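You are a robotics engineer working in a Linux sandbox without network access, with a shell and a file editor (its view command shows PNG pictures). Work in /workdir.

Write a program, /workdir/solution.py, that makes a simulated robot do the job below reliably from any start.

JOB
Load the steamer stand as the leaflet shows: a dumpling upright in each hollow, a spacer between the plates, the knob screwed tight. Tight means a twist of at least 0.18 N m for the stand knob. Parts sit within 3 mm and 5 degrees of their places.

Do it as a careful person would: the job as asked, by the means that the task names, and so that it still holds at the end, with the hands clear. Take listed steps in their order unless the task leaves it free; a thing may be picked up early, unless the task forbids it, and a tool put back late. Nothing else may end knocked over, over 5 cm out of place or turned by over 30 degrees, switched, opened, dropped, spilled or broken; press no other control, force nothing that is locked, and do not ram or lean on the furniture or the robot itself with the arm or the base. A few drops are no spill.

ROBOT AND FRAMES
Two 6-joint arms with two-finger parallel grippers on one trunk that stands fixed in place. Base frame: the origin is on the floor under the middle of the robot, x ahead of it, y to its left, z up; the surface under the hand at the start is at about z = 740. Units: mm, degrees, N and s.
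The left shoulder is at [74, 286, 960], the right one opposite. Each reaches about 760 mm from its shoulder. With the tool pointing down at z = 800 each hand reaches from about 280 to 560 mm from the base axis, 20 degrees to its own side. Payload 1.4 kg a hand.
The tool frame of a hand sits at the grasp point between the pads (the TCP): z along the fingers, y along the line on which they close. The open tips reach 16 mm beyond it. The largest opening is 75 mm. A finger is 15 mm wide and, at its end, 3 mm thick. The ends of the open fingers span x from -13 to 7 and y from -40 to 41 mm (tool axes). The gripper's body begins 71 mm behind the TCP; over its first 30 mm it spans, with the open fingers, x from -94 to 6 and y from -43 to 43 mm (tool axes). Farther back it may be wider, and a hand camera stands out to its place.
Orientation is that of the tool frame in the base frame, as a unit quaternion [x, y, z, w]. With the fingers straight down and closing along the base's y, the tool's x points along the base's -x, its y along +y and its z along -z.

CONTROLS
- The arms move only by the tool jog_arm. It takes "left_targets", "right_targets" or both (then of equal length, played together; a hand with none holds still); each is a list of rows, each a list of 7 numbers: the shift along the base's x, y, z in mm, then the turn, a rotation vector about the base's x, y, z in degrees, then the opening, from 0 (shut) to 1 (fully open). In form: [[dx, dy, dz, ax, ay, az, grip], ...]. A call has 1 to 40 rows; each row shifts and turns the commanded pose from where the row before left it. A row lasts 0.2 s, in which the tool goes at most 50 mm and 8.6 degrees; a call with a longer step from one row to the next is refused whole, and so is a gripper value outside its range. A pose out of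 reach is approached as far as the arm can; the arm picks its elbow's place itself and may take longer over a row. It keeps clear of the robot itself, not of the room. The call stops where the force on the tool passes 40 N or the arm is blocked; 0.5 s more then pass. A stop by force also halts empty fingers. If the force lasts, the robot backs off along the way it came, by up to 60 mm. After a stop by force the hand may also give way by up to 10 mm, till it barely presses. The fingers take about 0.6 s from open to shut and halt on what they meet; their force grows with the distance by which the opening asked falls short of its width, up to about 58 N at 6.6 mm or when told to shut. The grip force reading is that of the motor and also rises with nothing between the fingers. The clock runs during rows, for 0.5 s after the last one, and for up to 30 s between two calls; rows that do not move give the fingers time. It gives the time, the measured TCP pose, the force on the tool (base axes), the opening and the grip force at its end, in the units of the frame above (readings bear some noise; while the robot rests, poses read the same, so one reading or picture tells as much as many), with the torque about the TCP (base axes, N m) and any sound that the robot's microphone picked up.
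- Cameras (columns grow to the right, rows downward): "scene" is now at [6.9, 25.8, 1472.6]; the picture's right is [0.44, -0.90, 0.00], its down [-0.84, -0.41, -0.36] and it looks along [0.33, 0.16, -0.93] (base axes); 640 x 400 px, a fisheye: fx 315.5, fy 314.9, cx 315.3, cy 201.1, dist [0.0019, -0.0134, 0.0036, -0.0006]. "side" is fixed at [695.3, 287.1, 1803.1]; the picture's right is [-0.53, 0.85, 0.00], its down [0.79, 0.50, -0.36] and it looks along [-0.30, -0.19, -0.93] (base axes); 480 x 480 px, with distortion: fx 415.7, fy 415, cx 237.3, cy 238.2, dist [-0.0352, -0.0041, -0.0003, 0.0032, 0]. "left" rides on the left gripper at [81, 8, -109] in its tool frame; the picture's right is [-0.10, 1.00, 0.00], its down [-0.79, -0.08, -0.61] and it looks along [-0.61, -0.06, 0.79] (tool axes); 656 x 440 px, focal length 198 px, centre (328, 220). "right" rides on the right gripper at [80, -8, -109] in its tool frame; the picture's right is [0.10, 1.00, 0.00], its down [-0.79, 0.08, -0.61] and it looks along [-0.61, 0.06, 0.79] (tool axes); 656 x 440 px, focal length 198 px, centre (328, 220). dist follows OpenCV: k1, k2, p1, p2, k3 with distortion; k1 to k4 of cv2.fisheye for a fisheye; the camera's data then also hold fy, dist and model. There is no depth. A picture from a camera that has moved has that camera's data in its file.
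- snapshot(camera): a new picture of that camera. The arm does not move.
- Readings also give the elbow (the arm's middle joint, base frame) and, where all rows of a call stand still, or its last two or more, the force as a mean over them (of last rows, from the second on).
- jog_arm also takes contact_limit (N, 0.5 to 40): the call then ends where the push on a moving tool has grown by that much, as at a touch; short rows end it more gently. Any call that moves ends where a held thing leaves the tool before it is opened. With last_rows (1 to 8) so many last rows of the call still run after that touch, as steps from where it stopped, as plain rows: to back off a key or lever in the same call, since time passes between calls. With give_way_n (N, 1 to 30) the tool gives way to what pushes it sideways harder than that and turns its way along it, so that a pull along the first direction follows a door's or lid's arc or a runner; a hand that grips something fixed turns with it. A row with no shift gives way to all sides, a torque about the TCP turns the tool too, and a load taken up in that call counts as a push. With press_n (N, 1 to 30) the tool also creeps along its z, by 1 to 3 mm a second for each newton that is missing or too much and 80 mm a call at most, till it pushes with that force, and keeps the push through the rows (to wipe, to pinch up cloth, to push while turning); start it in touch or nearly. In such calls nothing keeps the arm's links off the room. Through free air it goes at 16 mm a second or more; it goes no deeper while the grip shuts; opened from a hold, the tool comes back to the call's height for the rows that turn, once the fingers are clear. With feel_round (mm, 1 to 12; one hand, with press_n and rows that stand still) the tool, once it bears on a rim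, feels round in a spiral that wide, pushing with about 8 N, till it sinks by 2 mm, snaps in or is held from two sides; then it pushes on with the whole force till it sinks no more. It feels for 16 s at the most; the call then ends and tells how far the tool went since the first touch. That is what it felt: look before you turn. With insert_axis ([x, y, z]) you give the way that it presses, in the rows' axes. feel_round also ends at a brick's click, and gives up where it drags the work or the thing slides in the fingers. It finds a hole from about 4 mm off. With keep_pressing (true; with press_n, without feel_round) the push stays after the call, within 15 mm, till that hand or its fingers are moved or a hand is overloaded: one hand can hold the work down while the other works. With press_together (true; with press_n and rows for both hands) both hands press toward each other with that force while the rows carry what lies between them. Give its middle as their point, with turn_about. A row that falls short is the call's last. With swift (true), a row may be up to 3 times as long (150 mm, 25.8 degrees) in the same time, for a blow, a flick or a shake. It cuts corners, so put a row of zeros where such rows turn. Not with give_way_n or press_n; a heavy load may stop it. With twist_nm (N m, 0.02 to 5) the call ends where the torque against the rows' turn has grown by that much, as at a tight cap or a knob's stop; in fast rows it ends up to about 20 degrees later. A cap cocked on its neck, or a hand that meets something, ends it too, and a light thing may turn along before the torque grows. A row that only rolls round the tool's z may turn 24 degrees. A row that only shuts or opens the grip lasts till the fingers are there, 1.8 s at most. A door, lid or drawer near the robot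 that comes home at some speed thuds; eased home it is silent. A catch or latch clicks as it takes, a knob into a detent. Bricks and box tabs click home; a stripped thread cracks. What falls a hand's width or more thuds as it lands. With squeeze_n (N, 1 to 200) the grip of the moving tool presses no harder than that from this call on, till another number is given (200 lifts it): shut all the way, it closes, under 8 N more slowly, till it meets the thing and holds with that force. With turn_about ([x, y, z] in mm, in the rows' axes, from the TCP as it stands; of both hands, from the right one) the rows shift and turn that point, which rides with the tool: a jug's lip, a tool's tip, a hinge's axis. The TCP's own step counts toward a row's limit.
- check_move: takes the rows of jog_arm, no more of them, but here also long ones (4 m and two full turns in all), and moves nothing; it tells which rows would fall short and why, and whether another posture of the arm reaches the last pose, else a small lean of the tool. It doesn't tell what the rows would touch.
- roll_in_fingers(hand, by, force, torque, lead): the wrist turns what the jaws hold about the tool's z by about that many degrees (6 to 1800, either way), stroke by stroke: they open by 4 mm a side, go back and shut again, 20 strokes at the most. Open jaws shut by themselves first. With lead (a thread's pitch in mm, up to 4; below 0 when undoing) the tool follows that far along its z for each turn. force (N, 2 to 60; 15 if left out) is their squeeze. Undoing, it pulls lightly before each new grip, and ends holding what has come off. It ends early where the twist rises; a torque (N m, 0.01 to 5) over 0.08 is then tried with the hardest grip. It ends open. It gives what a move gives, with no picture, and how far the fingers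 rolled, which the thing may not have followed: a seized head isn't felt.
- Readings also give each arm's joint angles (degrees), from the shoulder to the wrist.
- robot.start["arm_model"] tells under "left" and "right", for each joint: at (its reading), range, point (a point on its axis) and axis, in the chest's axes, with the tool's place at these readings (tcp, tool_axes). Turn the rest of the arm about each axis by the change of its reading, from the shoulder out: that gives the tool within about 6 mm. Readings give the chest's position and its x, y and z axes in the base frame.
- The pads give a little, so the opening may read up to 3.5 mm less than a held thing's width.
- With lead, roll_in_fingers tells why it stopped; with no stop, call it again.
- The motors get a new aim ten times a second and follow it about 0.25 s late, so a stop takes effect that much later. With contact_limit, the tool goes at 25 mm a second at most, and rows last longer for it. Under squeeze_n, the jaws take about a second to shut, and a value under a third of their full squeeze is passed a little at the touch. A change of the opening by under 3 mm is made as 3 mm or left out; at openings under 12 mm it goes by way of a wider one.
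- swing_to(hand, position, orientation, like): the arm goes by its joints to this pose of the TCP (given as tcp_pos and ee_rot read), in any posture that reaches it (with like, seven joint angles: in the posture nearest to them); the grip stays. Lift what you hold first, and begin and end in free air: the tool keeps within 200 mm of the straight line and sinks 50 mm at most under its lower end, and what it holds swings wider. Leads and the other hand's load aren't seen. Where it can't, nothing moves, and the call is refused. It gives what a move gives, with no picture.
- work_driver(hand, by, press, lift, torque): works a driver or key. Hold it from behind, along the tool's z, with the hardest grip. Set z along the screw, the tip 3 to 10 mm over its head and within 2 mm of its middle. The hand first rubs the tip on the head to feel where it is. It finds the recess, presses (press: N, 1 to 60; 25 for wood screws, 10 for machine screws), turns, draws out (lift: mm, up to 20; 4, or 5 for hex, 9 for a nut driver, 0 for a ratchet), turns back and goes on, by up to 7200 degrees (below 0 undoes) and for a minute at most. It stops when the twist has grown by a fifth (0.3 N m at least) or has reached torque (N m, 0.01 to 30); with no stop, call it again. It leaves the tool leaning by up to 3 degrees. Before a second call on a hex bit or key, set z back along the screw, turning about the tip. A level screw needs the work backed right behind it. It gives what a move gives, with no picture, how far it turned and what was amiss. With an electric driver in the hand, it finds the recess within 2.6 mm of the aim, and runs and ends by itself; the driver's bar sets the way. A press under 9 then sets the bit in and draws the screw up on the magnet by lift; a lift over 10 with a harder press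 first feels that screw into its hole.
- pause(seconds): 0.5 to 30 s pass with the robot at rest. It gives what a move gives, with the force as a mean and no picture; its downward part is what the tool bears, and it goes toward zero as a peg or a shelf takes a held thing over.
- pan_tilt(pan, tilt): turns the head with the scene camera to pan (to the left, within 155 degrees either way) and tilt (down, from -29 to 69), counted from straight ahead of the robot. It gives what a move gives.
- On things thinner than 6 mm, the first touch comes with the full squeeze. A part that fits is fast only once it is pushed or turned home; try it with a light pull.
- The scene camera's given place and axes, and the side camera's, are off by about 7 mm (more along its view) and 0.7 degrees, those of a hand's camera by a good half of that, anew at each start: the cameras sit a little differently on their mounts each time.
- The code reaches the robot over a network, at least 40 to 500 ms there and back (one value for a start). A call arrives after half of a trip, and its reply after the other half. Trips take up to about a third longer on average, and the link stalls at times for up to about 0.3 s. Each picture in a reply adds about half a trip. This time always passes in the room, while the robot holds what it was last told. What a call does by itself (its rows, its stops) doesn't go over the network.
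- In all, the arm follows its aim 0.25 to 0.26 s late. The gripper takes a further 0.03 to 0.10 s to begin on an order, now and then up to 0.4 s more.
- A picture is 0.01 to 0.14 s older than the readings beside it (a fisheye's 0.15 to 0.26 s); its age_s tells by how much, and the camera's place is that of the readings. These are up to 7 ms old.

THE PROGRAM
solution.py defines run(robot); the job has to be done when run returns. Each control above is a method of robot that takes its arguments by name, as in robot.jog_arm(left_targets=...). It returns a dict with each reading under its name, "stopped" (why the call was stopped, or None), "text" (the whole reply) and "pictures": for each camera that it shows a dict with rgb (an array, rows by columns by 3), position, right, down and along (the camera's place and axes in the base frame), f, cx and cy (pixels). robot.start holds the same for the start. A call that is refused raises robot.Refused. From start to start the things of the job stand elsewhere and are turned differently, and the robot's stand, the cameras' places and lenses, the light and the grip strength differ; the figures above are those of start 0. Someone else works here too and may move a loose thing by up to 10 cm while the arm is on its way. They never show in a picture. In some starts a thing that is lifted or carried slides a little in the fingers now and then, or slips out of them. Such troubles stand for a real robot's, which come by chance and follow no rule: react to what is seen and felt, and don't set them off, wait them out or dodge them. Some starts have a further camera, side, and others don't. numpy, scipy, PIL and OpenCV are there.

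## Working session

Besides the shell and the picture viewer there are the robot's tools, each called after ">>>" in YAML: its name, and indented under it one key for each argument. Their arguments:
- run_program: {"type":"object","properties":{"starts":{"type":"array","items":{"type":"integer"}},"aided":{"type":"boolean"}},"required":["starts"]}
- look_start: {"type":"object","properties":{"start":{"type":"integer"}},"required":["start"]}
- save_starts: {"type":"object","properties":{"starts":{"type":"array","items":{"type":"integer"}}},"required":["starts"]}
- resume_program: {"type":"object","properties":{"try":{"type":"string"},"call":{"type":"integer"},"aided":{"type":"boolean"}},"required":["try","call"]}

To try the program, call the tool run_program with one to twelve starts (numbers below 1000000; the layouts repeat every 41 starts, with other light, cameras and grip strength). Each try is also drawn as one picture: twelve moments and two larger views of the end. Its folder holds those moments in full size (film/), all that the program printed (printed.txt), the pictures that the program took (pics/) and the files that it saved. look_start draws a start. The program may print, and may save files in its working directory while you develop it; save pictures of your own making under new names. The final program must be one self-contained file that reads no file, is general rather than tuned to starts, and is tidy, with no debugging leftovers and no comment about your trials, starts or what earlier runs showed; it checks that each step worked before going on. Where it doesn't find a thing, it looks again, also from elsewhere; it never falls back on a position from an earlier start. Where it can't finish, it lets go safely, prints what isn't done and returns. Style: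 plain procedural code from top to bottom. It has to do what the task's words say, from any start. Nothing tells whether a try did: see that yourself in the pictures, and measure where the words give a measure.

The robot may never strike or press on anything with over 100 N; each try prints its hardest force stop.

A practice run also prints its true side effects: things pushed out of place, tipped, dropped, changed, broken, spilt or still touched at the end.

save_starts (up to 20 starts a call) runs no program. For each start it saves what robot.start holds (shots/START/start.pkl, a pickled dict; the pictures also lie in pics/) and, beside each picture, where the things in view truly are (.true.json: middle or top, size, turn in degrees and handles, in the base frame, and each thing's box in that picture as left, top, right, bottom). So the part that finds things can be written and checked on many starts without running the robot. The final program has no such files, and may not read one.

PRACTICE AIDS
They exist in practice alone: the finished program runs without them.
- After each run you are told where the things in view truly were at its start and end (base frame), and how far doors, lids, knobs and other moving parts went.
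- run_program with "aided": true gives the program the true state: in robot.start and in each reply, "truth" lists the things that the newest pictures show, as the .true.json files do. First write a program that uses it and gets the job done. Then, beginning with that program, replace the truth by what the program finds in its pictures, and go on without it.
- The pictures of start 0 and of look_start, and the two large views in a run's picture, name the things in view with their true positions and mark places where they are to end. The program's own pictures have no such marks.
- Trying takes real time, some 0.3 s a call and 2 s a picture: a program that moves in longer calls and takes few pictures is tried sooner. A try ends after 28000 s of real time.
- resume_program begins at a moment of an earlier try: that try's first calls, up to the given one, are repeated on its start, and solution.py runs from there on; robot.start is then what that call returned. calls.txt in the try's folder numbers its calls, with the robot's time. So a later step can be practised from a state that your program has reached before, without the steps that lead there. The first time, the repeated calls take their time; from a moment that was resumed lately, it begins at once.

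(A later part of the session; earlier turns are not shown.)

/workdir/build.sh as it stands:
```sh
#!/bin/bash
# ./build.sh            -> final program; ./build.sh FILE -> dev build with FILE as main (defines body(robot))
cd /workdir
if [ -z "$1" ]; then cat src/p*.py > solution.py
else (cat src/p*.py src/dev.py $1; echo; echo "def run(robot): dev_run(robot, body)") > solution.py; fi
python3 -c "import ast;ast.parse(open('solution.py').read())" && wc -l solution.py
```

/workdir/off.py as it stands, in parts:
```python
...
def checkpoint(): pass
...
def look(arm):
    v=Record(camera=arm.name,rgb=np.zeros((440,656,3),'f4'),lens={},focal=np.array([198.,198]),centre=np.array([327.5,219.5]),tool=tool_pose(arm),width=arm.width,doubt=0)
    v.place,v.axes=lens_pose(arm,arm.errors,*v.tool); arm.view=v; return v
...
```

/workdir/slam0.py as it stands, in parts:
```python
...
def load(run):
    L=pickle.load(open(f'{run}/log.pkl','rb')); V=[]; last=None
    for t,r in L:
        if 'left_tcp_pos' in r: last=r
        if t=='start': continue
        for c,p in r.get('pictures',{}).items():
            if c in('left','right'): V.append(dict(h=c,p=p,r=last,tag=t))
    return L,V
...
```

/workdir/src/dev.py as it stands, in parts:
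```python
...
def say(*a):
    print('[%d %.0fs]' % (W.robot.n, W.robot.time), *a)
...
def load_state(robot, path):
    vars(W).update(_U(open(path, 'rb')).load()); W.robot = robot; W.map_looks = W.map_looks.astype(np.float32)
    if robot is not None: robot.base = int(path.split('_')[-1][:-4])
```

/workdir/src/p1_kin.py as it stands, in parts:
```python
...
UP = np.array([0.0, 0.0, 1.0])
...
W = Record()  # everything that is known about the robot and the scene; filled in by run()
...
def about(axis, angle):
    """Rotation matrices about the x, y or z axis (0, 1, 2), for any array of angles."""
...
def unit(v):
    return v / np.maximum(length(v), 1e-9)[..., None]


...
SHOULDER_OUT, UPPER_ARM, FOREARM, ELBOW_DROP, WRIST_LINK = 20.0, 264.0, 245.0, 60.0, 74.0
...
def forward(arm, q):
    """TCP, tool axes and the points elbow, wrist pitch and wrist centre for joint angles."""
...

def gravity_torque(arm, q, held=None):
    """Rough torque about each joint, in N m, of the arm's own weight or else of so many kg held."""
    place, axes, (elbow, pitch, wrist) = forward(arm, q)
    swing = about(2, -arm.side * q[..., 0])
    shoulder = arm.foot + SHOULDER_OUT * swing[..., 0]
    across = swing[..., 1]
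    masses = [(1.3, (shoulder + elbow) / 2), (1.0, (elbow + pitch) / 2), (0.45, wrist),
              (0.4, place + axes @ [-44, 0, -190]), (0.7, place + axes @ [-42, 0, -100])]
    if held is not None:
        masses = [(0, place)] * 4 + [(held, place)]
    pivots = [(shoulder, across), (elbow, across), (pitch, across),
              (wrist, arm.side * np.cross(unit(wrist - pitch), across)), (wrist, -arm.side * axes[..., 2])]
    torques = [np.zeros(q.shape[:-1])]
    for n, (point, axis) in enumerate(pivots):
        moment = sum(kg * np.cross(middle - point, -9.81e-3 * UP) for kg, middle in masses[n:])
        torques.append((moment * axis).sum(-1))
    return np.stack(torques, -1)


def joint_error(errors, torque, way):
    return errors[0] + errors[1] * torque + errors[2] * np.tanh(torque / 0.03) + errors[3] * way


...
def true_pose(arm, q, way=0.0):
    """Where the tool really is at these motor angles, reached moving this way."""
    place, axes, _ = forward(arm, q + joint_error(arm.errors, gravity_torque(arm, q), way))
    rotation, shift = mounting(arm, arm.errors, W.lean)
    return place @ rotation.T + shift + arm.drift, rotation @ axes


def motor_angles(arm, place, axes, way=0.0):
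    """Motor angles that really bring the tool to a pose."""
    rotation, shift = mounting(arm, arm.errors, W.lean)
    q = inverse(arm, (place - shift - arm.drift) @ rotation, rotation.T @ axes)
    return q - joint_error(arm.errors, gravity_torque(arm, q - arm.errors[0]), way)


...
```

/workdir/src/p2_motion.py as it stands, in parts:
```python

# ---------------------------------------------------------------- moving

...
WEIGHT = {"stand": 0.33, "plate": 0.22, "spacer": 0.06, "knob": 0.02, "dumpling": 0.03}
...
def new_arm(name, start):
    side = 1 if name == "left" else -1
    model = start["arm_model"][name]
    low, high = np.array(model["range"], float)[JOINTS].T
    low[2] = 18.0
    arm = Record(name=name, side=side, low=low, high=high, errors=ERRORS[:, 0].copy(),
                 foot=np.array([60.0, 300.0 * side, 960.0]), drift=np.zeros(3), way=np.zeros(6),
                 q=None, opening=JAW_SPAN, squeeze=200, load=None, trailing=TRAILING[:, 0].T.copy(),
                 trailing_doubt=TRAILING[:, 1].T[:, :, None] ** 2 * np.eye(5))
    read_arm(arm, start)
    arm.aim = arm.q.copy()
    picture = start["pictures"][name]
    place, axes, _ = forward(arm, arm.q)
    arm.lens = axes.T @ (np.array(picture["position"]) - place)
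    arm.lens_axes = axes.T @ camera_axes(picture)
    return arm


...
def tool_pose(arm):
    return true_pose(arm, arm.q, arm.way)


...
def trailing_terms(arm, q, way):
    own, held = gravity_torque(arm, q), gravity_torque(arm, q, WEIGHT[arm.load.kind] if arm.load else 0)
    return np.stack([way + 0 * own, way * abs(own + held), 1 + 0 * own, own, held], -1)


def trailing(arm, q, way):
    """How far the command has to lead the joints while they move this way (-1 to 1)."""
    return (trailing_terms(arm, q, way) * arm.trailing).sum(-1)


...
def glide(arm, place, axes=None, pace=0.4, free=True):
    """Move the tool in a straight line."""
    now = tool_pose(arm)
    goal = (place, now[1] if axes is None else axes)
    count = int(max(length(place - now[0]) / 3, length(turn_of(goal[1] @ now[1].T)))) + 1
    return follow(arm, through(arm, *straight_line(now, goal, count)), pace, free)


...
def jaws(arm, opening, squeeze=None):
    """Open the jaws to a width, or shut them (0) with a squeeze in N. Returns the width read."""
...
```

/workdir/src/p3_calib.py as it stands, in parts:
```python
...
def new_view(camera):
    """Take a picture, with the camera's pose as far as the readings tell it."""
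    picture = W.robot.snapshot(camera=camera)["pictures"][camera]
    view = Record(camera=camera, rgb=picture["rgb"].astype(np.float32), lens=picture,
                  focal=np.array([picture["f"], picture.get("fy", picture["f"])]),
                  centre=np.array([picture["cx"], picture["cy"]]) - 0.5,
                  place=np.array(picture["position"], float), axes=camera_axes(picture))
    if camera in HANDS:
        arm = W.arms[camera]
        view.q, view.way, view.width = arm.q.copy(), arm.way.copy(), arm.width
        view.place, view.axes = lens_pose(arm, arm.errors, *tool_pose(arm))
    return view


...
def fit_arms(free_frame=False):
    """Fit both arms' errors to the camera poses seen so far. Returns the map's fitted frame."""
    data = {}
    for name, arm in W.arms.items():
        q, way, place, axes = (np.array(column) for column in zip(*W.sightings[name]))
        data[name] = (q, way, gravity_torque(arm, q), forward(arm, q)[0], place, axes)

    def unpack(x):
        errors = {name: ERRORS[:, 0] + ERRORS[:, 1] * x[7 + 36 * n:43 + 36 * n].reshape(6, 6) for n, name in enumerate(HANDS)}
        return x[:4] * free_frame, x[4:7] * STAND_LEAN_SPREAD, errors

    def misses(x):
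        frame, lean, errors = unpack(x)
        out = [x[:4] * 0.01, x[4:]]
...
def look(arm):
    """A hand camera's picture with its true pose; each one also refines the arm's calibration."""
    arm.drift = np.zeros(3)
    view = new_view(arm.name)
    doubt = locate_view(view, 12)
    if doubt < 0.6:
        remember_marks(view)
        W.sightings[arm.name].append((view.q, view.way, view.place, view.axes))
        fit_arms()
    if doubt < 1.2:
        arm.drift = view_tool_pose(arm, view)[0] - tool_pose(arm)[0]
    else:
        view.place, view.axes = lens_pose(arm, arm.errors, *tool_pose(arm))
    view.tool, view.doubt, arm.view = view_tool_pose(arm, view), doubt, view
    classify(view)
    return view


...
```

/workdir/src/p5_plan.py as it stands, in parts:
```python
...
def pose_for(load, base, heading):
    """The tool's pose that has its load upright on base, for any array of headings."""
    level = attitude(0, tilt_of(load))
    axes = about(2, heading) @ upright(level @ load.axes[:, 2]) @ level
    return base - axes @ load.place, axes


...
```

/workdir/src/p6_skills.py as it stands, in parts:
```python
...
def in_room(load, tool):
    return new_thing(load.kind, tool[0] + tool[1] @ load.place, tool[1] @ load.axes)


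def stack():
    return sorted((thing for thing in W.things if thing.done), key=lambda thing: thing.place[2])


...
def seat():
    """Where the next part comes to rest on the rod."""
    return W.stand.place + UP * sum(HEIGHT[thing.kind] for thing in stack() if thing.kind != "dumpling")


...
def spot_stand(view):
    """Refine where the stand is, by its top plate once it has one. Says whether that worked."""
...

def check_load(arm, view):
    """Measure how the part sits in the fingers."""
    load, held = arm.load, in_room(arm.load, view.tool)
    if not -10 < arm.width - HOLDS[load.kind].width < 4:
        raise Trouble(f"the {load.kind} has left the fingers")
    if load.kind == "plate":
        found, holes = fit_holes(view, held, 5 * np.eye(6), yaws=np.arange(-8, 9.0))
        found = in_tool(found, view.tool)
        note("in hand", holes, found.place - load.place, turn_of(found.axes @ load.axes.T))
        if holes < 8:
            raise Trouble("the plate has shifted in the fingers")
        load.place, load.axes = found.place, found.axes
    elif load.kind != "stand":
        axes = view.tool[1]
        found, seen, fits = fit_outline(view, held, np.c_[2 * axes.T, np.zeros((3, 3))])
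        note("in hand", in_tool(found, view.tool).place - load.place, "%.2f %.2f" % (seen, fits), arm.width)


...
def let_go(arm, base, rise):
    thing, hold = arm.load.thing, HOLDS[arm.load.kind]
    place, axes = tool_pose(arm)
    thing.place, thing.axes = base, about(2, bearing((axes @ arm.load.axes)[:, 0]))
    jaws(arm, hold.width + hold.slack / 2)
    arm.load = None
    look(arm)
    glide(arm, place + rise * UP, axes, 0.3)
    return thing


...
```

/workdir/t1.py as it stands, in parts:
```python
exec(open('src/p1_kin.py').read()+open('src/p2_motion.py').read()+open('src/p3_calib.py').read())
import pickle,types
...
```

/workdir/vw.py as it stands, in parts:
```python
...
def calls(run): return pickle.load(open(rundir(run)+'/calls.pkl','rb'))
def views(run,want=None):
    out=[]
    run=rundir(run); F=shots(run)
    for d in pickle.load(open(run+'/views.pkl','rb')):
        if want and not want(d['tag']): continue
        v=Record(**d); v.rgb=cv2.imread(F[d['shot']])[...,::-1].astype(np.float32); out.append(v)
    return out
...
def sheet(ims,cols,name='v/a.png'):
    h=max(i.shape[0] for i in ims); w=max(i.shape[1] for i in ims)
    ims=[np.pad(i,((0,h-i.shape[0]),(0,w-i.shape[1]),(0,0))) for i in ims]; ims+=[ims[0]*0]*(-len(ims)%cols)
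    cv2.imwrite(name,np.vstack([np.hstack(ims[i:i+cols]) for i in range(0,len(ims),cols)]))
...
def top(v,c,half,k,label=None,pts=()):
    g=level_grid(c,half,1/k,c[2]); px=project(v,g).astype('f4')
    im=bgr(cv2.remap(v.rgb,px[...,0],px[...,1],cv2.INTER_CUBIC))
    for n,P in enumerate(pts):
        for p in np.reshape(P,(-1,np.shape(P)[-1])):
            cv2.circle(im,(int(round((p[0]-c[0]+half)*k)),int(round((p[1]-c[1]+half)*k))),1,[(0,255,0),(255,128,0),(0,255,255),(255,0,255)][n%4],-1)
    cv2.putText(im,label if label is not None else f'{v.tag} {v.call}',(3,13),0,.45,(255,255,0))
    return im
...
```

View /workdir/v/a.png

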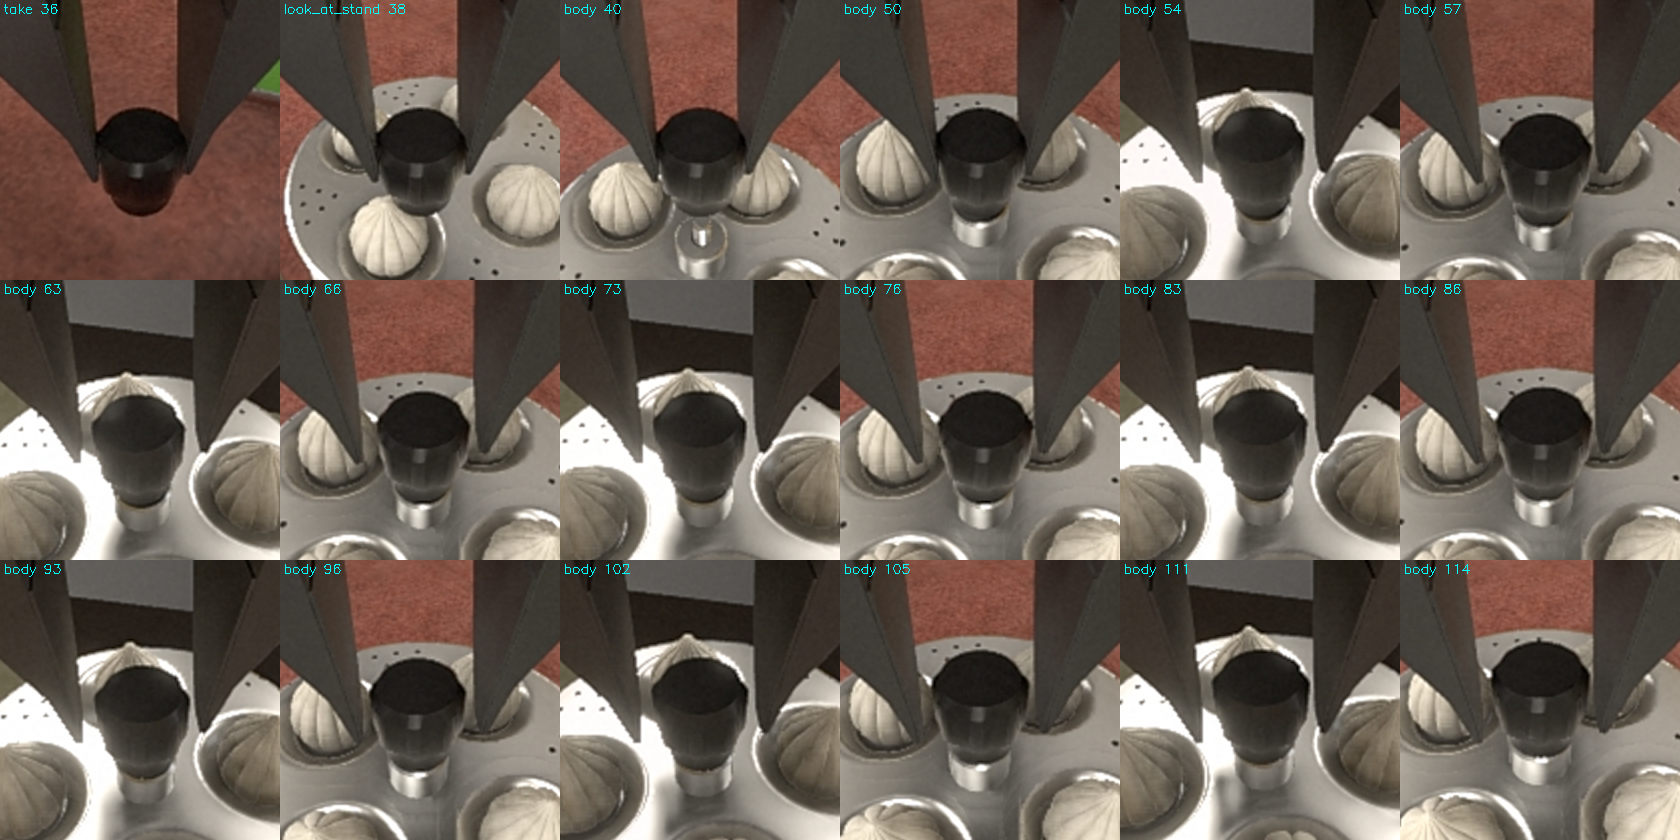

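```bash
cd /workdir; cat > ex7.py <<'E'
STATE='/workdir/runs/020_start0/state_18_577.pkl'
def body(robot):
    load_state(robot,STATE)
    arm=W.arms['left']; hi,lo=64,-161
    def state(m):
        k=in_room(arm.load,tool_pose(arm)); say(m,k.place-seat(),'F',arm.force,'T',arm.torque,'lag6 %.2f'%(arm.aim-arm.q)[5],'w',arm.width)
    jaws(arm,42)
    z=2.0
    glide(arm,*pose_for(arm.load,seat()+(z+2)*UP,hi)); look(arm); jaws(arm,0,40); state('grip')
    for n in range(4):
        for h in np.arange(hi,lo-1,-15.)[1:]:
            glide(arm,*pose_for(arm.load,seat()+(z+1)*UP,h),0.7,False); state('stroke %d %d'%(n,h))
            if arm.torque[2]>0.2: break
        if arm.torque[2]>0.2: break
        z=max(z-0.8,0)
        jaws(arm,42); look(arm)
        for h in np.linspace(lo,hi,3)[1:]: glide(arm,*pose_for(arm.load,seat()+(z+1)*UP,h),1.3)
        look(arm); jaws(arm,0,40); state('regrip'); checkpoint()
    spot_stand(look(arm))
    for k in range(8):
        h-=4
        glide(arm,*pose_for(arm.load,seat()+1*UP,h),0.3,False); state('tight %d'%h)
        spot_stand(look(arm))
        if arm.torque[2]>0.6: break
    jaws(arm,42); state('open'); spot_stand(look(arm))
E
./build.sh ex7.py
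```

```text
1606 solution.py
```

>>> resume_program:
  try: "020_start0"
  call: 577
  aided: true

```text
start 0: the program ran to its end; ended at 1294 s after 80 calls; force stops 0; side effects: none; picture: runs/021_start0/film.png
truly, at the start (base frame, mm): steamer stand middle [475.0, 20.0, 824.0], turned 41.0 degrees; steamer plate middle [346.0, 215.0, 754.0], turned -90.0 degrees; rice dumpling middle [315.0, -153.0, 764.0], turned -86.0 degrees; rice dumpling middle [319.0, -221.0, 764.0], turned -49.0 degrees; rice dumpling middle [324.0, -288.0, 764.0], turned -12.0 degrees; rice dumpling middle [328.0, -356.0, 764.0], turned 25.0 degrees; brass spacer middle [636.0, -52.0, 752.0], turned -112.0 degrees; steamer plate middle [382.0, 470.0, 754.0], turned -95.0 degrees; rice dumpling middle [382.0, -148.0, 764.0], turned -49.0 degrees; rice dumpling middle [387.0, -216.0, 764.0], turned -12.0 degrees; rice dumpling middle [392.0, -284.0, 764.0], turned 25.0 degrees; rice dumpling middle [396.0, -352.0, 764.0], turned 62.0 degrees; brass spacer middle [605.0, -131.0, 752.0], turned -62.0 degrees; steamer plate middle [518.0, 315.0, 754.0], turned -50.0 degrees; rice dumpling middle [450.0, -144.0, 764.0], turned -12.0 degrees; rice dumpling middle [455.0, -211.0, 764.0], turned 25.0 degrees
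truly, at the end (base frame, mm): steamer plate middle [316.0, 33.0, 776.0], turned -97.0 degrees; rice dumpling middle [279.0, 66.0, 889.0], turned -40.0 degrees; steamer plate middle [317.0, 33.0, 880.0], turned -174.0 degrees; rice dumpling middle [356.0, 2.0, 889.0], turned -10.0 degrees; steamer plate middle [317.0, 33.0, 828.0], turned 176.0 degrees; rice dumpling middle [349.0, 71.0, 889.0], turned 25.0 degrees; rice dumpling middle [284.0, -6.0, 889.0], turned 48.0 degrees; stand knob middle [316.0, 33.0, 910.0], turned 2.0 degrees; leaf-lined steel tray middle [389.0, -250.0, 746.0], turned -86.0 degrees
1.05  0.03 -2.37] F [-2.1  2.8  0.5] T [-0.18 -0.23  0.06] lag6 -0.58 w 30.3
[54 1259s] stroke 2 -11 [ 0.6  -0.52 -1.91] F [ 0.3  0.  -3.7] T [0.08 0.17 0.06] lag6 -1.00 w 30.3
[55 1261s] stroke 2 -26 [-0.54 -0.28 -2.43] F [-1.8  0.3  0.1] T [ 0.06 -0.15  0.05] lag6 -1.11 w 30.3
[56 1263s] stroke 2 -41 [-0.27  0.33 -1.94] F [-1.2  0.8 -6.9] T [-0.03  0.02  0.05] lag6 -0.92 w 30.3
[57 1265s] stroke 2 -56 [-0.21  0.6  -2.05] F [-0.1  0.4 -4.3] T [-0.02 -0.05  0.06] lag6 -1.11 w 30.3
[58 1267s] stroke 2 -71 [ 0.88  0.34 -2.14] F [ 0.5 -0.4 -5. ] T [ 0.08 -0.01  0.07] lag6 -0.84 w 30.3
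[59 1269s] stroke 2 -86 [ 0.85  0.71 -2.83] F [ 1.6 -1.7  0.2] T [ 0.06 -0.11  0.1 ] lag6 -1.10 w 30.3
[60 1271s] stroke 2 -101 [ 0.63  0.6  -2.48] F [ 1.7 -3.  -0.5] T [-0.02 -0.17  0.17] lag6 -1.52 w 30.3
[61 1273s] stroke 2 -116 [-0.28  1.1  -2.56] F [ 0.9  0.  -0.9] T [-0.1  -0.09  0.21] lag6 -1.80 w 30.3
[62 1273s] stack [ 5.47 -4.97 -0.  ] -18.7375875491188 1 doubt 0.41
[63 1276s] tight -120 [ 1.71 -0.59 -2.46] F [-0.2  0.4 -4.6] T [ 0.04 -0.12  0.14] lag6 -1.10 w 30.3
[64 1276s] stack [1.44 1.08 0.01] -20.050627416896205 3 doubt 0.47
[65 1278s] tight -124 [ 1.88 -0.23 -2.92] F [ 1.5  0.4 -2.8] T [ 0.04 -0.03  0.1 ] lag6 -1.24 w 30.3
[66 1278s] stack [-3.44  5.37  0.  ] -4.841629680498546 3 doubt 0.45
[67 1280s] tight -128 [ 2.07 -0.58 -2.53] F [ 0.6 -0.7 -4. ] T [-0.01 -0.06  0.14] lag6 -0.97 w 30.3
[68 1280s] stack [1.8  3.4  0.06] -4.679299293288768 4 doubt 0.45
[69 1283s] tight -132 [ 2.12 -0.54 -2.87] F [ 1.4 -2.   0.1] T [0.06 0.14 0.15] lag6 -1.80 w 30.3
[70 1283s] stack [-3.16  4.91 -0.01] -10.335756377776224 1 doubt 0.48
[71 1285s] tight -136 [ 0.5  -0.6  -2.89] F [ 2.1 -1.3 -0.3] T [-0.08 -0.07  0.24] lag6 -1.78 w 30.3
[72 1285s] stack [-3.35  5.09 -0.09] -13.374721128509051 2 doubt 0.56
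[73 1288s] tight -140 [ 0.12 -0.7  -2.46] F [ 1.4 -0.9 -0.3] T [-0.02  0.    0.22] lag6 -2.09 w 30.3
[74 1288s] stack [-4.57  5.5  -0.02] -16.654249071478098 1 doubt 0.47
[75 1290s] tight -144 [ 0.78 -0.7  -2.89] F [ 0.2  0.7 -5.3] T [-0.03 -0.03  0.08] lag6 -1.20 w 30.3
[76 1290s] stack [-4.43  0.06  0.07] 17.955978951532252 2 doubt 0.48
[77 1292s] tight -148 [ 1.83 -1.09 -2.69] F [ 0.5 -0.3 -3.1] T [-0.03 -0.02  0.15] lag6 -1.45 w 30.3
[78 1292s] stack [ 1.92 -0.35  0.19] 18.737502321449867 6 doubt 0.99
[79 1294s] open [ 1.77 -2.14 -2.66] F [ 0.2 -0.4 -0.3] T [ 0.03  0.01 -0.02] lag6 0.17 w 42.2
[80 1294s] stack [ 1.61 -0.53  0.1 ] 18.72455466077757 6 doubt 0.51
real 142 cpu 9
```

```bash
cd /workdir; cat runs/021_start0/printed.txt | cut -c1-200 | head -62;  python3 -c "
from vw import *
V=views('021'); print([(v.tag,v.call) for v in V])
sheet([top(v,np.array([316,33,878.]),100,1.4) for v in V],6)
C=calls('021'); print(C[-1][2].get('truth'))
"
```

```text
[5 1162s] grip [ 0.6  -1.45  1.49] F [0.3 0.8 0.5] T [ 0.   -0.02  0.  ] lag6 -0.09 w 30.3
[6 1164s] stroke 0 49 [ 0.34 -0.87  2.  ] F [-0.7  0.2 -5.7] T [0.08 0.18 0.05] lag6 -1.09 w 30.3
[7 1166s] stroke 0 34 [ 0.03 -1.68  1.13] F [-2.4  0.1 -0.3] T [0.31 0.01 0.02] lag6 -1.13 w 30.3
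[8 1168s] stroke 0 19 [-0.96 -1.53  1.15] F [-0.8 -0.3 -0.4] T [0.26 0.05 0.05] lag6 -0.85 w 30.3
[9 1170s] stroke 0 4 [-1.13 -0.94  1.02] F [-2.3  0.7  0.4] T [0.29 0.01 0.03] lag6 -0.80 w 30.3
[10 1172s] stroke 0 -11 [-1.61 -0.52  1.43] F [-1.2 -0.2 -3.7] T [0.21 0.12 0.09] lag6 -0.94 w 30.3
[11 1174s] stroke 0 -26 [-1.59 -0.73  1.02] F [-2.2  1.7 -0.1] T [ 0.07 -0.07  0.07] lag6 -0.92 w 30.3
[12 1176s] stroke 0 -41 [-1.23 -0.48  0.74] F [-2.   1.7  0.7] T [ 0.05 -0.17  0.07] lag6 -0.90 w 30.3
[13 1178s] stroke 0 -56 [-1.03 -0.21  1.21] F [-1.3  0.1 -4.1] T [ 0.1  -0.19  0.04] lag6 -0.93 w 30.3
[14 1180s] stroke 0 -71 [-0.69 -0.01  1.34] F [ 0.9  0.2 -1.6] T [-0.04 -0.2   0.06] lag6 -1.05 w 30.3
[15 1182s] stroke 0 -86 [-0.42  0.28  0.66] F [ 0.7 -1.2  0.9] T [ 0.   -0.2   0.06] lag6 -0.92 w 30.3
[16 1184s] stroke 0 -101 [-0.46  0.32  0.75] F [-0.2 -1.1  0.7] T [-0.01 -0.19  0.06] lag6 -0.94 w 30.3
[17 1186s] stroke 0 -116 [-0.04 -0.19  0.95] F [ 1.5 -1.3 -0.4] T [0.04 0.01 0.05] lag6 -0.85 w 30.3
[18 1188s] stroke 0 -131 [ 0.34 -0.45  0.68] F [ 0.1 -1.7 -0.1] T [ 0.01 -0.1   0.06] lag6 -0.71 w 30.3
[19 1190s] stroke 0 -146 [ 1.01 -0.16  0.69] F [ 1.7 -0.8  1.3] T [-0.11  0.1   0.04] lag6 -0.76 w 30.3
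[20 1192s] stroke 0 -161 [1.02 0.42 0.66] F [ 1.7 -1.4 -0.2] T [-0.01  0.08  0.07] lag6 -0.81 w 30.3
[27 1206s] regrip [ 0.65 -0.21 -1.81] F [-0.1  0.3 -0.2] T [-0.01 -0.01 -0.01] lag6 -0.18 w 29.6
[27 1206s] == step 18
[28 1208s] stroke 1 49 [ 0.79 -0.88 -1.74] F [-1.9  2.1 -0.6] T [-0.19  0.06  0.06] lag6 -0.81 w 29.6
[29 1210s] stroke 1 34 [ 0.57 -0.86 -2.03] F [-1.7  2.3 -0.3] T [-0.22 -0.21  0.05] lag6 -1.09 w 29.6
[30 1212s] stroke 1 19 [ 0.17 -0.48 -2.1 ] F [-1.9  1.5  0. ] T [-0.13 -0.18  0.03] lag6 -0.67 w 29.6
[31 1214s] stroke 1 4 [ 0.17  0.11 -1.82] F [-1.9  1.7  0.9] T [ 0.01 -0.06  0.04] lag6 -0.71 w 29.6
[32 1216s] stroke 1 -11 [ 0.33 -0.09 -1.75] F [-2.5  3.8 -0.1] T [-0.13 -0.18  0.03] lag6 -0.77 w 29.6
[33 1218s] stroke 1 -26 [ 0.3   0.38 -1.51] F [ 0.3 -0.8 -7.5] T [0.06 0.05 0.03] lag6 -0.71 w 29.6
[34 1220s] stroke 1 -41 [-1.32  0.05 -1.7 ] F [-0.2 -0.3 -6.7] T [-0.04  0.02  0.06] lag6 -1.07 w 29.6
[35 1222s] stroke 1 -56 [-1.16  0.04 -1.79] F [-1.  -0.3 -3.3] T [ 0.03 -0.12  0.06] lag6 -0.89 w 29.6
[36 1224s] stroke 1 -71 [-0.72 -0.   -1.72] F [-0.1 -0.2 -1.5] T [-0.06 -0.17  0.05] lag6 -0.75 w 29.6
[37 1226s] stroke 1 -86 [-0.68  0.79 -2.15] F [-0.3 -0.7 -0.7] T [-0.05 -0.35  0.07] lag6 -0.94 w 29.6
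[38 1228s] stroke 1 -101 [-0.75  0.49 -2.22] F [ 0.  -1.2  0.4] T [-0.05 -0.32  0.06] lag6 -0.97 w 29.6
[39 1230s] stroke 1 -116 [-0.32 -0.05 -2.16] F [ 1.4 -0.8  0.1] T [-0.15 -0.29  0.04] lag6 -1.05 w 29.6
[40 1232s] stroke 1 -131 [ 0.47  0.62 -2.25] F [ 1.2 -0.7 -0.5] T [-0.12 -0.34  0.02] lag6 -0.86 w 29.6
[41 1234s] stroke 1 -146 [ 0.16  0.97 -2.36] F [ 1.7 -0.6 -1. ] T [-0.11 -0.33  0.06] lag6 -1.05 w 29.6
[42 1236s] stroke 1 -161 [ 1.18  0.61 -1.89] F [ 0.9 -0.6 -1. ] T [-0.2  -0.21  0.05] lag6 -0.96 w 29.6
[49 1250s] regrip [ 0.05  0.16 -2.43] F [0.9 0.1 0.8] T [0.03 0.14 0.02] lag6 -0.22 w 30.3
[49 1250s] == step 18
[50 1252s] stroke 2 49 [ 1.63  0.85 -2.29] F [-2.4  2.9  1.2] T [-0.15 -0.24  0.06] lag6 -0.91 w 30.3
[51 1254s] stroke 2 34 [ 1.15 -0.27 -2.03] F [-2.3  2.2  0.1] T [-0.19 -0.25  0.03] lag6 -0.78 w 30.3
[52 1256s] stroke 2 19 [ 0.97  0.41 -2.06] F [-0.3  1.2 -0.4] T [0.17 0.19 0.02] lag6 -0.97 w 30.3
[53 1258s] stroke 2 4 [ 1.05  0.03 -2.37] F [-2.1  2.8  0.5] T [-0.18 -0.23  0.06] lag6 -0.58 w 30.3
[54 1259s] stroke 2 -11 [ 0.6  -0.52 -1.91] F [ 0.3  0.  -3.7] T [0.08 0.17 0.06] lag6 -1.00 w 30.3
[55 1261s] stroke 2 -26 [-0.54 -0.28 -2.43] F [-1.8  0.3  0.1] T [ 0.06 -0.15  0.05] lag6 -1.11 w 30.3
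[56 1263s] stroke 2 -41 [-0.27  0.33 -1.94] F [-1.2  0.8 -6.9] T [-0.03  0.02  0.05] lag6 -0.92 w 30.3
[57 1265s] stroke 2 -56 [-0.21  0.6  -2.05] F [-0.1  0.4 -4.3] T [-0.02 -0.05  0.06] lag6 -1.11 w 30.3
[58 1267s] stroke 2 -71 [ 0.88  0.34 -2.14] F [ 0.5 -0.4 -5. ] T [ 0.08 -0.01  0.07] lag6 -0.84 w 30.3
[59 1269s] stroke 2 -86 [ 0.85  0.71 -2.83] F [ 1.6 -1.7  0.2] T [ 0.06 -0.11  0.1 ] lag6 -1.10 w 30.3
[60 1271s] stroke 2 -101 [ 0.63  0.6  -2.48] F [ 1.7 -3.  -0.5] T [-0.02 -0.17  0.17] lag6 -1.52 w 30.3
[61 1273s] stroke 2 -116 [-0.28  1.1  -2.56] F [ 0.9  0.  -0.9] T [-0.1  -0.09  0.21] lag6 -1.80 w 30.3
[62 1273s] stack [ 5.47 -4.97 -0.  ] -18.7375875491188 1 doubt 0.41
[63 1276s] tight -120 [ 1.71 -0.59 -2.46] F [-0.2  0.4 -4.6] T [ 0.04 -0.12  0.14] lag6 -1.10 w 30.3
[64 1276s] stack [1.44 1.08 0.01] -20.050627416896205 3 doubt 0.47
[65 1278s] tight -124 [ 1.88 -0.23 -2.92] F [ 1.5  0.4 -2.8] T [ 0.04 -0.03  0.1 ] lag6 -1.24 w 30.3
[66 1278s] stack [-3.44  5.37  0.  ] -4.841629680498546 3 doubt 0.45
[67 1280s] tight -128 [ 2.07 -0.58 -2.53] F [ 0.6 -0.7 -4. ] T [-0.01 -0.06  0.14] lag6 -0.97 w 30.3
[68 1280s] stack [1.8  3.4  0.06] -4.679299293288768 4 doubt 0.45
[69 1283s] tight -132 [ 2.12 -0.54 -2.87] F [ 1.4 -2.   0.1] T [0.06 0.14 0.15] lag6 -1.80 w 30.3
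[70 1283s] stack [-3.16  4.91 -0.01] -10.335756377776224 1 doubt 0.48
[71 1285s] tight -136 [ 0.5  -0.6  -2.89] F [ 2.1 -1.3 -0.3] T [-0.08 -0.07  0.24] lag6 -1.78 w 30.3
[72 1285s] stack [-3.35  5.09 -0.09] -13.374721128509051 2 doubt 0.56
[73 1288s] tight -140 [ 0.12 -0.7  -2.46] F [ 1.4 -0.9 -0.3] T [-0.02  0.    0.22] lag6 -2.09 w 30.3
[74 1288s] stack [-4.57  5.5  -0.02] -16.654249071478098 1 doubt 0.47
[75 1290s] tight -144 [ 0.78 -0.7  -2.89] F [ 0.2  0.7 -5.3] T [-0.03 -0.03  0.08] lag6 -1.20 w 30.3
[76 1290s] stack [-4.43  0.06  0.07] 17.955978951532252 2 doubt 0.48
[('body', 3), ('body', 22), ('body', 25), ('body', 44), ('body', 47), ('body', 62), ('body', 64), ('body', 66), ('body', 68), ('body', 70), ('body', 72), ('body', 74), ('body', 76), ('body', 78), ('body', 80)]
[{'name': 'steamer stand', 'centre': [316.0, 33.0, 824.0], 'size': [124.0, 124.0, 168.0], 'yaw': -9.0, 'tilt': 0, 'foot_top_z': [740.0, 908.0]}, {'name': 'steamer plate', 'centre': [316.0, 33.0, 776.0], 'size': [168.0, 168.0, 28.0], 'yaw': -97.0, 'tilt': 0, 'foot_top_z': [762.0, 790.0]}, {'name': 'rice dumpling', 'centre': [279.0, 66.0, 889.0], 'size': [38.0, 36.0, 40.0], 'yaw': -40.0, 'tilt': 0, 'foot_top_z': [869.0, 908.0]}, {'name': 'steamer plate', 'centre': [317.0, 33.0, 880.0], 'size': [168.0, 168.0, 28.0], 'yaw': -174.0, 'tilt': 0, 'foot_top_z': [866.0, 894.0]}, {'name': 'rice dumpling', 'centre': [356.0, 2.0, 889.0], 'size': [38.0, 36.0, 40.0], 'yaw': -10.0, 'tilt': 0, 'foot_top_z': [869.0, 908.0]}, {'name': 'steamer plate', 'centre': [317.0, 33.0, 828.0], 'size': [168.0, 168.0, 28.0], 'yaw': 176.0, 'tilt': 0, 'foot_top_z': [814.0, 842.0]}, {'name': 'rice dumpling', 'centre': [349.0, 71.0, 889.0], 'size': [38.0, 36.0, 40.0], 'yaw': 25.0, 'tilt': 0, 'foot_top_z': [869.0, 908.0]}, {'name':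 'rice dumpling', 'centre': [284.0, -6.0, 889.0], 'size': [38.0, 36.0, 40.0], 'yaw': 48.0, 'tilt': 0, 'foot_top_z': [869.0, 908.0]}, {'name': 'stand knob', 'centre': [316.0, 33.0, 910.0], 'size': [31.0, 31.0, 32.0], 'yaw': 2.0, 'tilt': 0, 'foot_top_z': [894.0, 926.0]}, {'name': 'leaf-lined steel tray', 'centre': [389.0, -250.0, 746.0], 'size': [290.0, 220.0, 12.0], 'yaw': -86.0, 'tilt': 0, 'foot_top_z': [740.0, 752.0]}]
```

View /workdir/v/a.png

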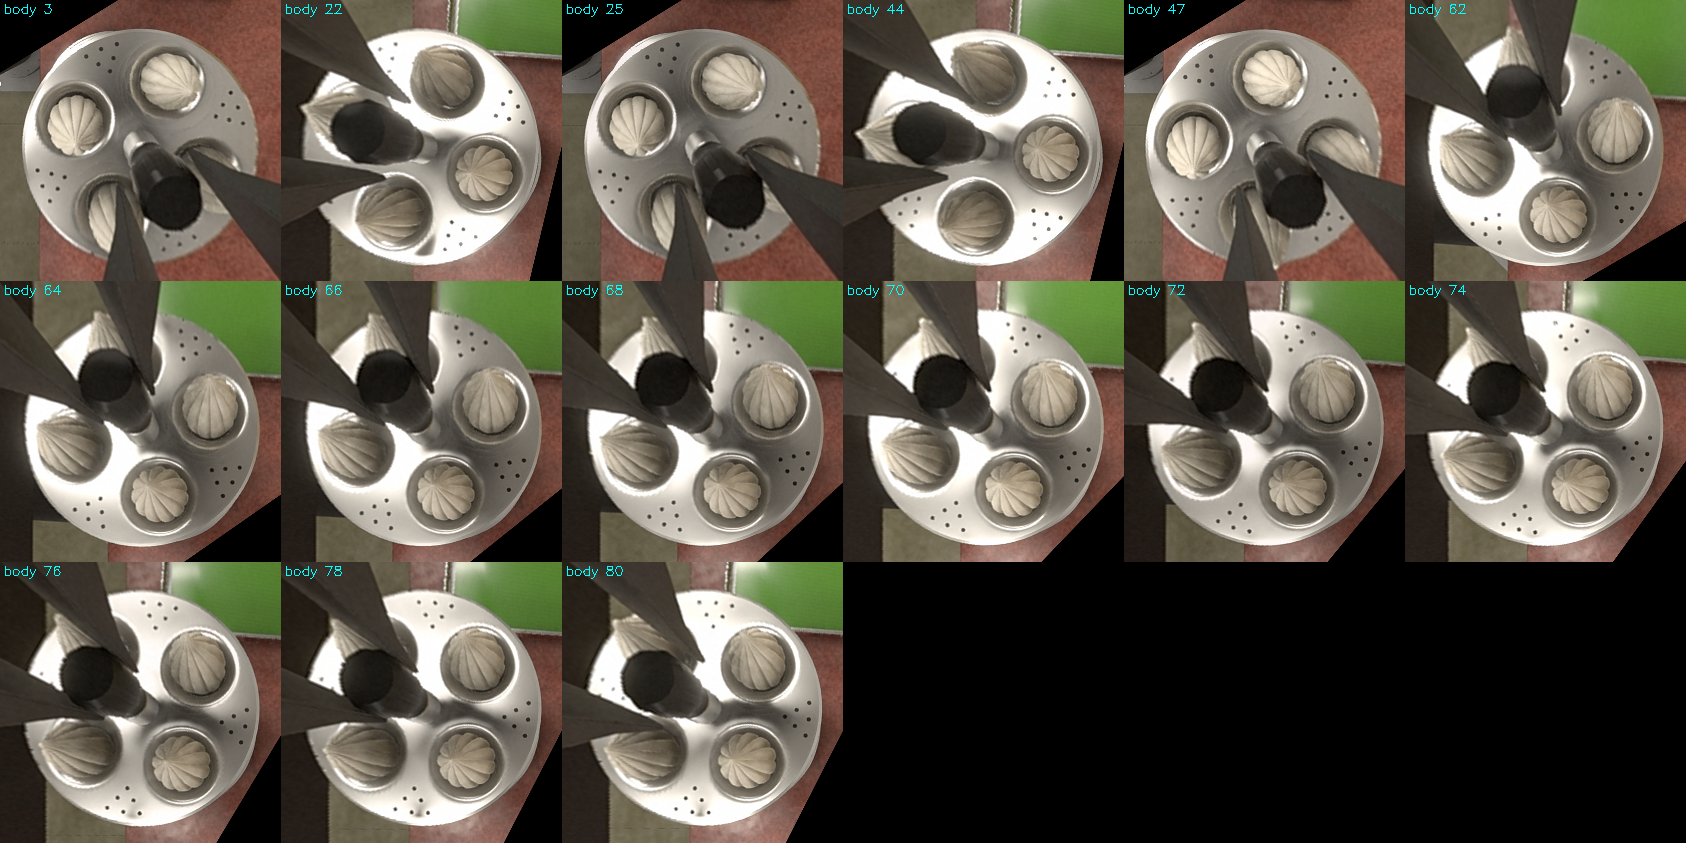

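```bash
cd /workdir; cat tr.py; python3 tr.py 021 20 28 | cut -c1-230; python3 tr.py 021 42 50 | cut -c1-230; python3 -c "
from vw import *
C=calls('020'); print([(t['name'],t['yaw'],t['centre']) for t in C[-3][2].get('truth') or C[-1][2]['truth'] if 'dump' not in t['name']])
C=calls('021')
for n,(k,kw,r) in enumerate(C):
    if k=='snapshot': print(n,[(t['name'][-5:],t['yaw']) for t in r['truth'] if 'dump' not in t['name'] and 'tray' not in t['name']])
"
```

```text
"""tr.py RUN FROM TO : per-call joint aims, readings"""
import sys
from rp import *
run,a,b=sys.argv[1],int(sys.argv[2]),int(sys.argv[3])
def patch(G):
    s=G['send']; W=G['W']
    def send(arm,aims,**o):
        q0,a0=arm.q.copy(),arm.aim.copy(); r=s(arm,aims,**o)
        if a<=W.robot.n<=b: print(W.robot.n,len(aims),'daim',arm.aim-a0,'dq',arm.q-q0,'lag',arm.aim-arm.q,'p',G['tool_pose'](arm)[0],'F',arm.force,file=sys.stderr)
        return r
    G['send']=send
replay(run,b,True,None,patch)
[('steamer plate', -36.0, [315.0, 33.0, 776.0]), ('steamer plate', -112.0, [315.0, 34.0, 880.0]), ('steamer plate', -123.0, [315.0, 34.0, 828.0]), ('stand knob', -57.0, [315.0, 33.0, 912.0]), ('leaf-lined steel tray', -86.0, [389.0, -250.0, 746.0])]
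3 [('stand', 51.0), ('plate', -36.0), ('plate', -112.0), ('plate', -123.0), (' knob', -57.0)]
22 [('stand', 51.0), ('plate', -37.0), ('plate', -113.0), ('plate', -124.0), (' knob', 78.0)]
25 [('stand', 51.0), ('plate', -37.0), ('plate', -113.0), ('plate', -124.0), (' knob', 78.0)]
44 [('stand', 34.0), ('plate', -54.0), ('plate', -129.0), ('plate', -140.0), (' knob', -146.0)]
47 [('stand', 34.0), ('plate', -54.0), ('plate', -129.0), ('plate', -140.0), (' knob', -146.0)]
62 [('stand', 19.0), ('plate', -69.0), ('plate', -145.0), ('plate', -156.0), (' knob', 35.0)]
64 [('stand', 15.0), ('plate', -73.0), ('plate', -149.0), ('plate', -160.0), (' knob', 30.0)]
66 [('stand', 11.0), ('plate', -77.0), ('plate', -153.0), ('plate', -164.0), (' knob', 26.0)]
68 [('stand', 8.0), ('plate', -80.0), ('plate', -157.0), ('plate', -168.0), (' knob', 22.0)]
70 [('stand', 6.0), ('plate', -82.0), ('plate', -159.0), ('plate', -169.0), (' knob', 19.0)]
72 [('stand', 2.0), ('plate', -86.0), ('plate', -162.0), ('plate', -173.0), (' knob', 15.0)]
74 [('stand', -1.0), ('plate', -89.0), ('plate', -166.0), ('plate', -176.0), (' knob', 11.0)]
76 [('stand', -5.0), ('plate', -93.0), ('plate', -170.0), ('plate', 179.0), (' knob', 6.0)]
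78 [('stand', -9.0), ('plate', -97.0), ('plate', -174.0), ('plate', 176.0), (' knob', 3.0)]
80 [('stand', -9.0), ('plate', -97.0), ('plate', -174.0), ('plate', 176.0), (' knob', 2.0)]20 7 daim [ -0.85  -0.5    0.77   1.8    0.62 -15.4 ] dq [ -0.43  -0.5    0.76   1.89   0.67 -15.36] lag [-0.25 -1.6   0.51  1.07  0.44 -0.81] p [317.52  37.93 924.78] F [ 1.7 -1.4 -0.2]
21 2 daim [ 0.13  1.33 -0.49 -1.16 -0.49  0.84] dq [ 0.01  0.07  0.07 -0.32 -0.12 -0.09] lag [-0.14 -0.34 -0.05  0.24  0.07  0.13] p [317.91  37.03 924.03] F [ 0.3 -0.5  0.1]
23 21 daim [ -2.58   4.6   -5.77 -10.3    7.23 111.04] dq [ -2.18   3.68  -5.    -9.94   7.06 110.61] lag [-0.54  0.58 -0.83 -0.11  0.24  0.55] p [316.51  36.3  923.57] F [-0.2  1.1  0.3]
24 21 daim [ -2.63  -5.36   5.81  10.33   6.86 109.2 ] dq [ -3.24  -3.22   4.76   9.28   7.63 108.94] lag [ 0.07 -1.55  0.22  0.94 -0.54  0.82] p [313.29  36.31 923.09] F [ 2.2 -0.7 -0.1]
26 2 daim [-0.19  1.28 -0.21 -0.98  0.42 -0.79] dq [-0.09  0.14 -0.14 -0.39  0.12  0.21] lag [-0.03 -0.41  0.16  0.35 -0.23 -0.18] p [316.04  36.24 922.32] F [ 0.6  0.2 -0.1]
27 1 daim [0. 0. 0. 0. 0. 0.] dq [0. 0. 0. 0. 0. 0.] lag [-0.03 -0.41  0.16  0.35 -0.23 -0.18] p [316.04  36.24 922.32] F [-0.1  0.3 -0.2]
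28 7 daim [  0.19   1.78  -2.52  -1.87   1.19 -15.61] dq [  0.15   0.71  -1.05  -1.72   0.47 -14.98] lag [ 0.01  0.65 -1.31  0.19  0.48 -0.81] p [315.92  35.63 922.38] F [-1.9  2.1 -0.6]
42 7 daim [ -0.55  -0.5   -0.59   1.8    1.86 -15.4 ] dq [ -0.33  -0.02  -0.04   2.41   0.82 -15.49] lag [-0.36 -2.13 -0.49  0.86  0.28 -0.96] p [317.8   37.9  922.23] F [ 0.9 -0.6 -1. ]
43 2 daim [ 0.24  1.86  0.51 -0.9  -0.36  0.99] dq [ 0.03  0.01  0.04 -0.15 -0.05 -0.1 ] lag [-0.15 -0.28 -0.03  0.11 -0.03  0.14] p [317.84  37.35 921.96] F [-1.7  0.4 -0.1]
45 21 daim [ -2.78   3.66  -5.18 -10.66   7.11 110.72] dq [ -2.63   3.06  -4.17 -10.74   6.28 110.  ] lag [-0.3   0.33 -1.04  0.19  0.8   0.86] p [316.65  36.32 922.06] F [-1.5 -0.3 -0.9]
46 21 daim [ -2.58  -5.05   5.78  10.35   6.92 109.23] dq [ -2.91  -3.14   4.43   9.78   8.5  109.36] lag [ 0.03 -1.59  0.32  0.76 -0.78  0.73] p [313.08  36.81 922.38] F [ 0.6 -1.7 -0.3]
48 2 daim [-0.16  1.32 -0.3  -0.78  0.7  -0.68] dq [ 0.03  0.    0.04 -0.57  0.19  0.26] lag [-0.15 -0.27 -0.03  0.55 -0.27 -0.22] p [315.32  36.48 921.69] F [ 1.3 -0.1  0.1]
49 1 daim [0. 0. 0. 0. 0. 0.] dq [0. 0. 0. 0. 0. 0.] lag [-0.15 -0.27 -0.03  0.55 -0.27 -0.22] p [315.32  36.48 921.69] F [0.9 0.1 0.8]
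50 7 daim [ -0.43   1.82  -2.5   -2.09   0.66 -15.72] dq [ -0.32   0.9   -1.3   -1.53   0.33 -15.02] lag [-0.26  0.65 -1.23 -0.01  0.06 -0.91] p [316.74  37.24 921.83] F [-2.4  2.9  1.2]
```

```bash
cd /workdir
python3 - <<'E'
import re
def sub(f,a,b,n=1):
    s=open(f).read(); assert s.count(a)>=1,(f,a); open(f,'w').write(s.replace(a,b) if n==0 else s.replace(a,b,n))
f='src/p1_kin.py'
s=open(f).read()
a=s.index('def gravity_torque'); b=s.index('def joint_error')
s=s[:a]+'''def gravity_torques(arm, q):
    """Rough torques about each joint, in N m: of the arm's own weight, and of what the hand bears."""
    place, axes, (elbow, pitch, wrist) = forward(arm, q)
    swing = about(2, -arm.side * q[..., 0])
    shoulder = arm.foot + SHOULDER_OUT * swing[..., 0]
    across = swing[..., 1]
    masses = [(1.3, (shoulder + elbow) / 2), (1.0, (elbow + pitch) / 2), (0.45, wrist),
              (0.4, place + axes @ [-44, 0, -190]), (0.7, place + axes @ [-42, 0, -100])]
    pivots = [(shoulder, across), (elbow, across), (pitch, across),
              (wrist, arm.side * np.cross(unit(wrist - pitch), across)), (wrist, -arm.side * axes[..., 2])]
    own, borne = np.zeros((2,) + q.shape)
    for n, (point, axis) in enumerate(pivots):
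        lever = np.cross(-9.81e-3 * UP, axis)
        own[..., n + 1] = sum(kg * ((middle - point) * lever).sum(-1) for kg, middle in masses[n:])
        borne[..., n + 1] = arm.bears * ((place - point) * lever).sum(-1)
    return own, borne


'''+s[b:]
s=s.replace('joint_error(arm.errors, gravity_torque(arm, q), way)','joint_error(arm.errors, sum(gravity_torques(arm, q)), way)')
s=s.replace('gravity_torque(arm, q - arm.errors[0])','sum(gravity_torques(arm, q - arm.errors[0]))')
open(f,'w').write(s)
f='src/p2_motion.py'
sub(f,"own, held = gravity_torque(arm, q), gravity_torque(arm, q, WEIGHT[arm.load.kind] if arm.load else 0)\n    return np.stack([way + 0 * own, way * abs(own + held), 1 + 0 * own, own, held], -1)",
"own, borne = gravity_torques(arm, q)\n    return np.stack([way + 0 * own, way * abs(own + borne), 1 + 0 * own, own, borne], -1)")
sub(f,"load=None, trailing","load=None, bears=0.0, trailing")
f='src/p3_calib.py'
sub(f,"view.q, view.way, view.width = arm.q.copy(), arm.way.copy(), arm.width","view.joints, view.width = (arm.q, arm.way, sum(gravity_torques(arm, arm.q))), arm.width")
sub(f,"(view.q, view.way, view.place, view.axes)","(*view.joints, view.place, view.axes)",0)
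sub(f,"q, way, place, axes = (np.array(column) for column in zip(*W.sightings[name]))\n        data[name] = (q, way, gravity_torque(arm, q), forward(arm, q)[0], place, axes)",
"q, way, torque, place, axes = (np.array(column) for column in zip(*W.sightings[name]))\n        data[name] = (q, way, torque, forward(arm, q)[0], place, axes)")
f='src/p6_skills.py'
sub(f,"    check_load(arm, view)\n    glide(arm, place + 40","    check_load(arm, view)\n    arm.bears = WEIGHT[thing.kind]\n    glide(arm, place + 40")
sub(f,"    place, axes = tool_pose(arm)\n    thing.place, thing.axes = base","    arm.bears = 0.0\n    place, axes = tool_pose(arm)\n    thing.place, thing.axes = base")
f='src/dev.py'
s=open(f).read()
s+='''    for n,a in W.arms.items():
        if not hasattr(a,'bears'):
            a.bears=0.0; W.sightings[n]=[(q,w,gravity_torques(a,q)[0],p,x) for q,w,p,x in W.sightings[n]]
'''
open(f,'w').write(s)
E
git init -q 2>/dev/null; git show HEAD:src/p1_kin.py >/dev/null 2>&1 || (printf 'runs/\nshots/\nv/\npics/\nstart0/\n*.pkl\n__pycache__\n' > .gitignore; git add -A >/dev/null; git -c user.name=a -c user.email=a@b commit -qm wip; echo committed)
python3 - <<'E'
import numpy as np
old=open('/workdir/runs/021_start0/solution.py').read(); G={}; exec(old[:old.index('# ---------------------------------------------------------------- moving')],G)
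H={}; exec(open('/workdir/src/p1_kin.py').read(),H)
arm=H['Record'](side=1,foot=np.array([60,300,960.]),bears=.2); q=np.array([30,20,80,60,70,20.])
print(G['gravity_torque'](arm,q),G['gravity_torque'](arm,q,.2)); print(H['gravity_torques'](arm,q))
E
cat > ex7.py <<'E'
STATE='/workdir/runs/021_start0/state_18_626.pkl'
def body(robot):
    load_state(robot,STATE)
    arm=W.arms['left']; hi,lo=64,-161
    print(arm.trailing.T)
    def state(m):
        k=in_room(arm.load,tool_pose(arm)); say(m,k.place-seat(),'F',arm.force,'T',arm.torque,'lag6 %.2f'%(arm.aim-arm.q)[5],'w',arm.width)
    base=in_room(arm.load,tool_pose(arm)).place
    arm.bears=-1.0
    for h in [49,0,-40,-60,-70]:
        glide(arm,*pose_for(arm.load,base,h),0.9,False); state('stroke %d'%(h))
    arm.bears=-2.2
    for h in np.arange(-78,-162,-8):
        glide(arm,*pose_for(arm.load,base,h),0.5,False); state('tight %d'%h)
        r=W.robot.snapshot(camera='left'); print([(t['name'][-5:],t['yaw'],t['centre'][:2]) for t in r['truth'] if t['name'][-5:] in ('stand',' knob')])
    arm.bears=0; glide(arm,*pose_for(arm.load,base,h),0.5,False); state('relaxed')
    jaws(arm,42); state('open'); look(arm)
E
ls runs/021_start0/*.pkl; ./build.sh ex7.py
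```

```text
committed
[ 0.00000000e+00  8.38451368e+00  5.55002585e+00  4.88277547e-01
  1.20919791e-01 -5.89825712e-03] [ 0.          0.74576394  0.56860845  0.07477935  0.13099776 -0.0362116 ]
(array([ 0.00000000e+00,  8.38451368e+00,  5.55002585e+00,  4.88277547e-01,
        1.20919791e-01, -5.89825712e-03]), array([ 0.        ,  0.74576394,  0.56860845,  0.07477935,  0.13099776,
       -0.0362116 ]))
runs/021_start0/calls.pkl
runs/021_start0/state_18_604.pkl
runs/021_start0/state_18_626.pkl
runs/021_start0/views.pkl
1602 solution.pybash: git: command not found
bash: git: command not found
```

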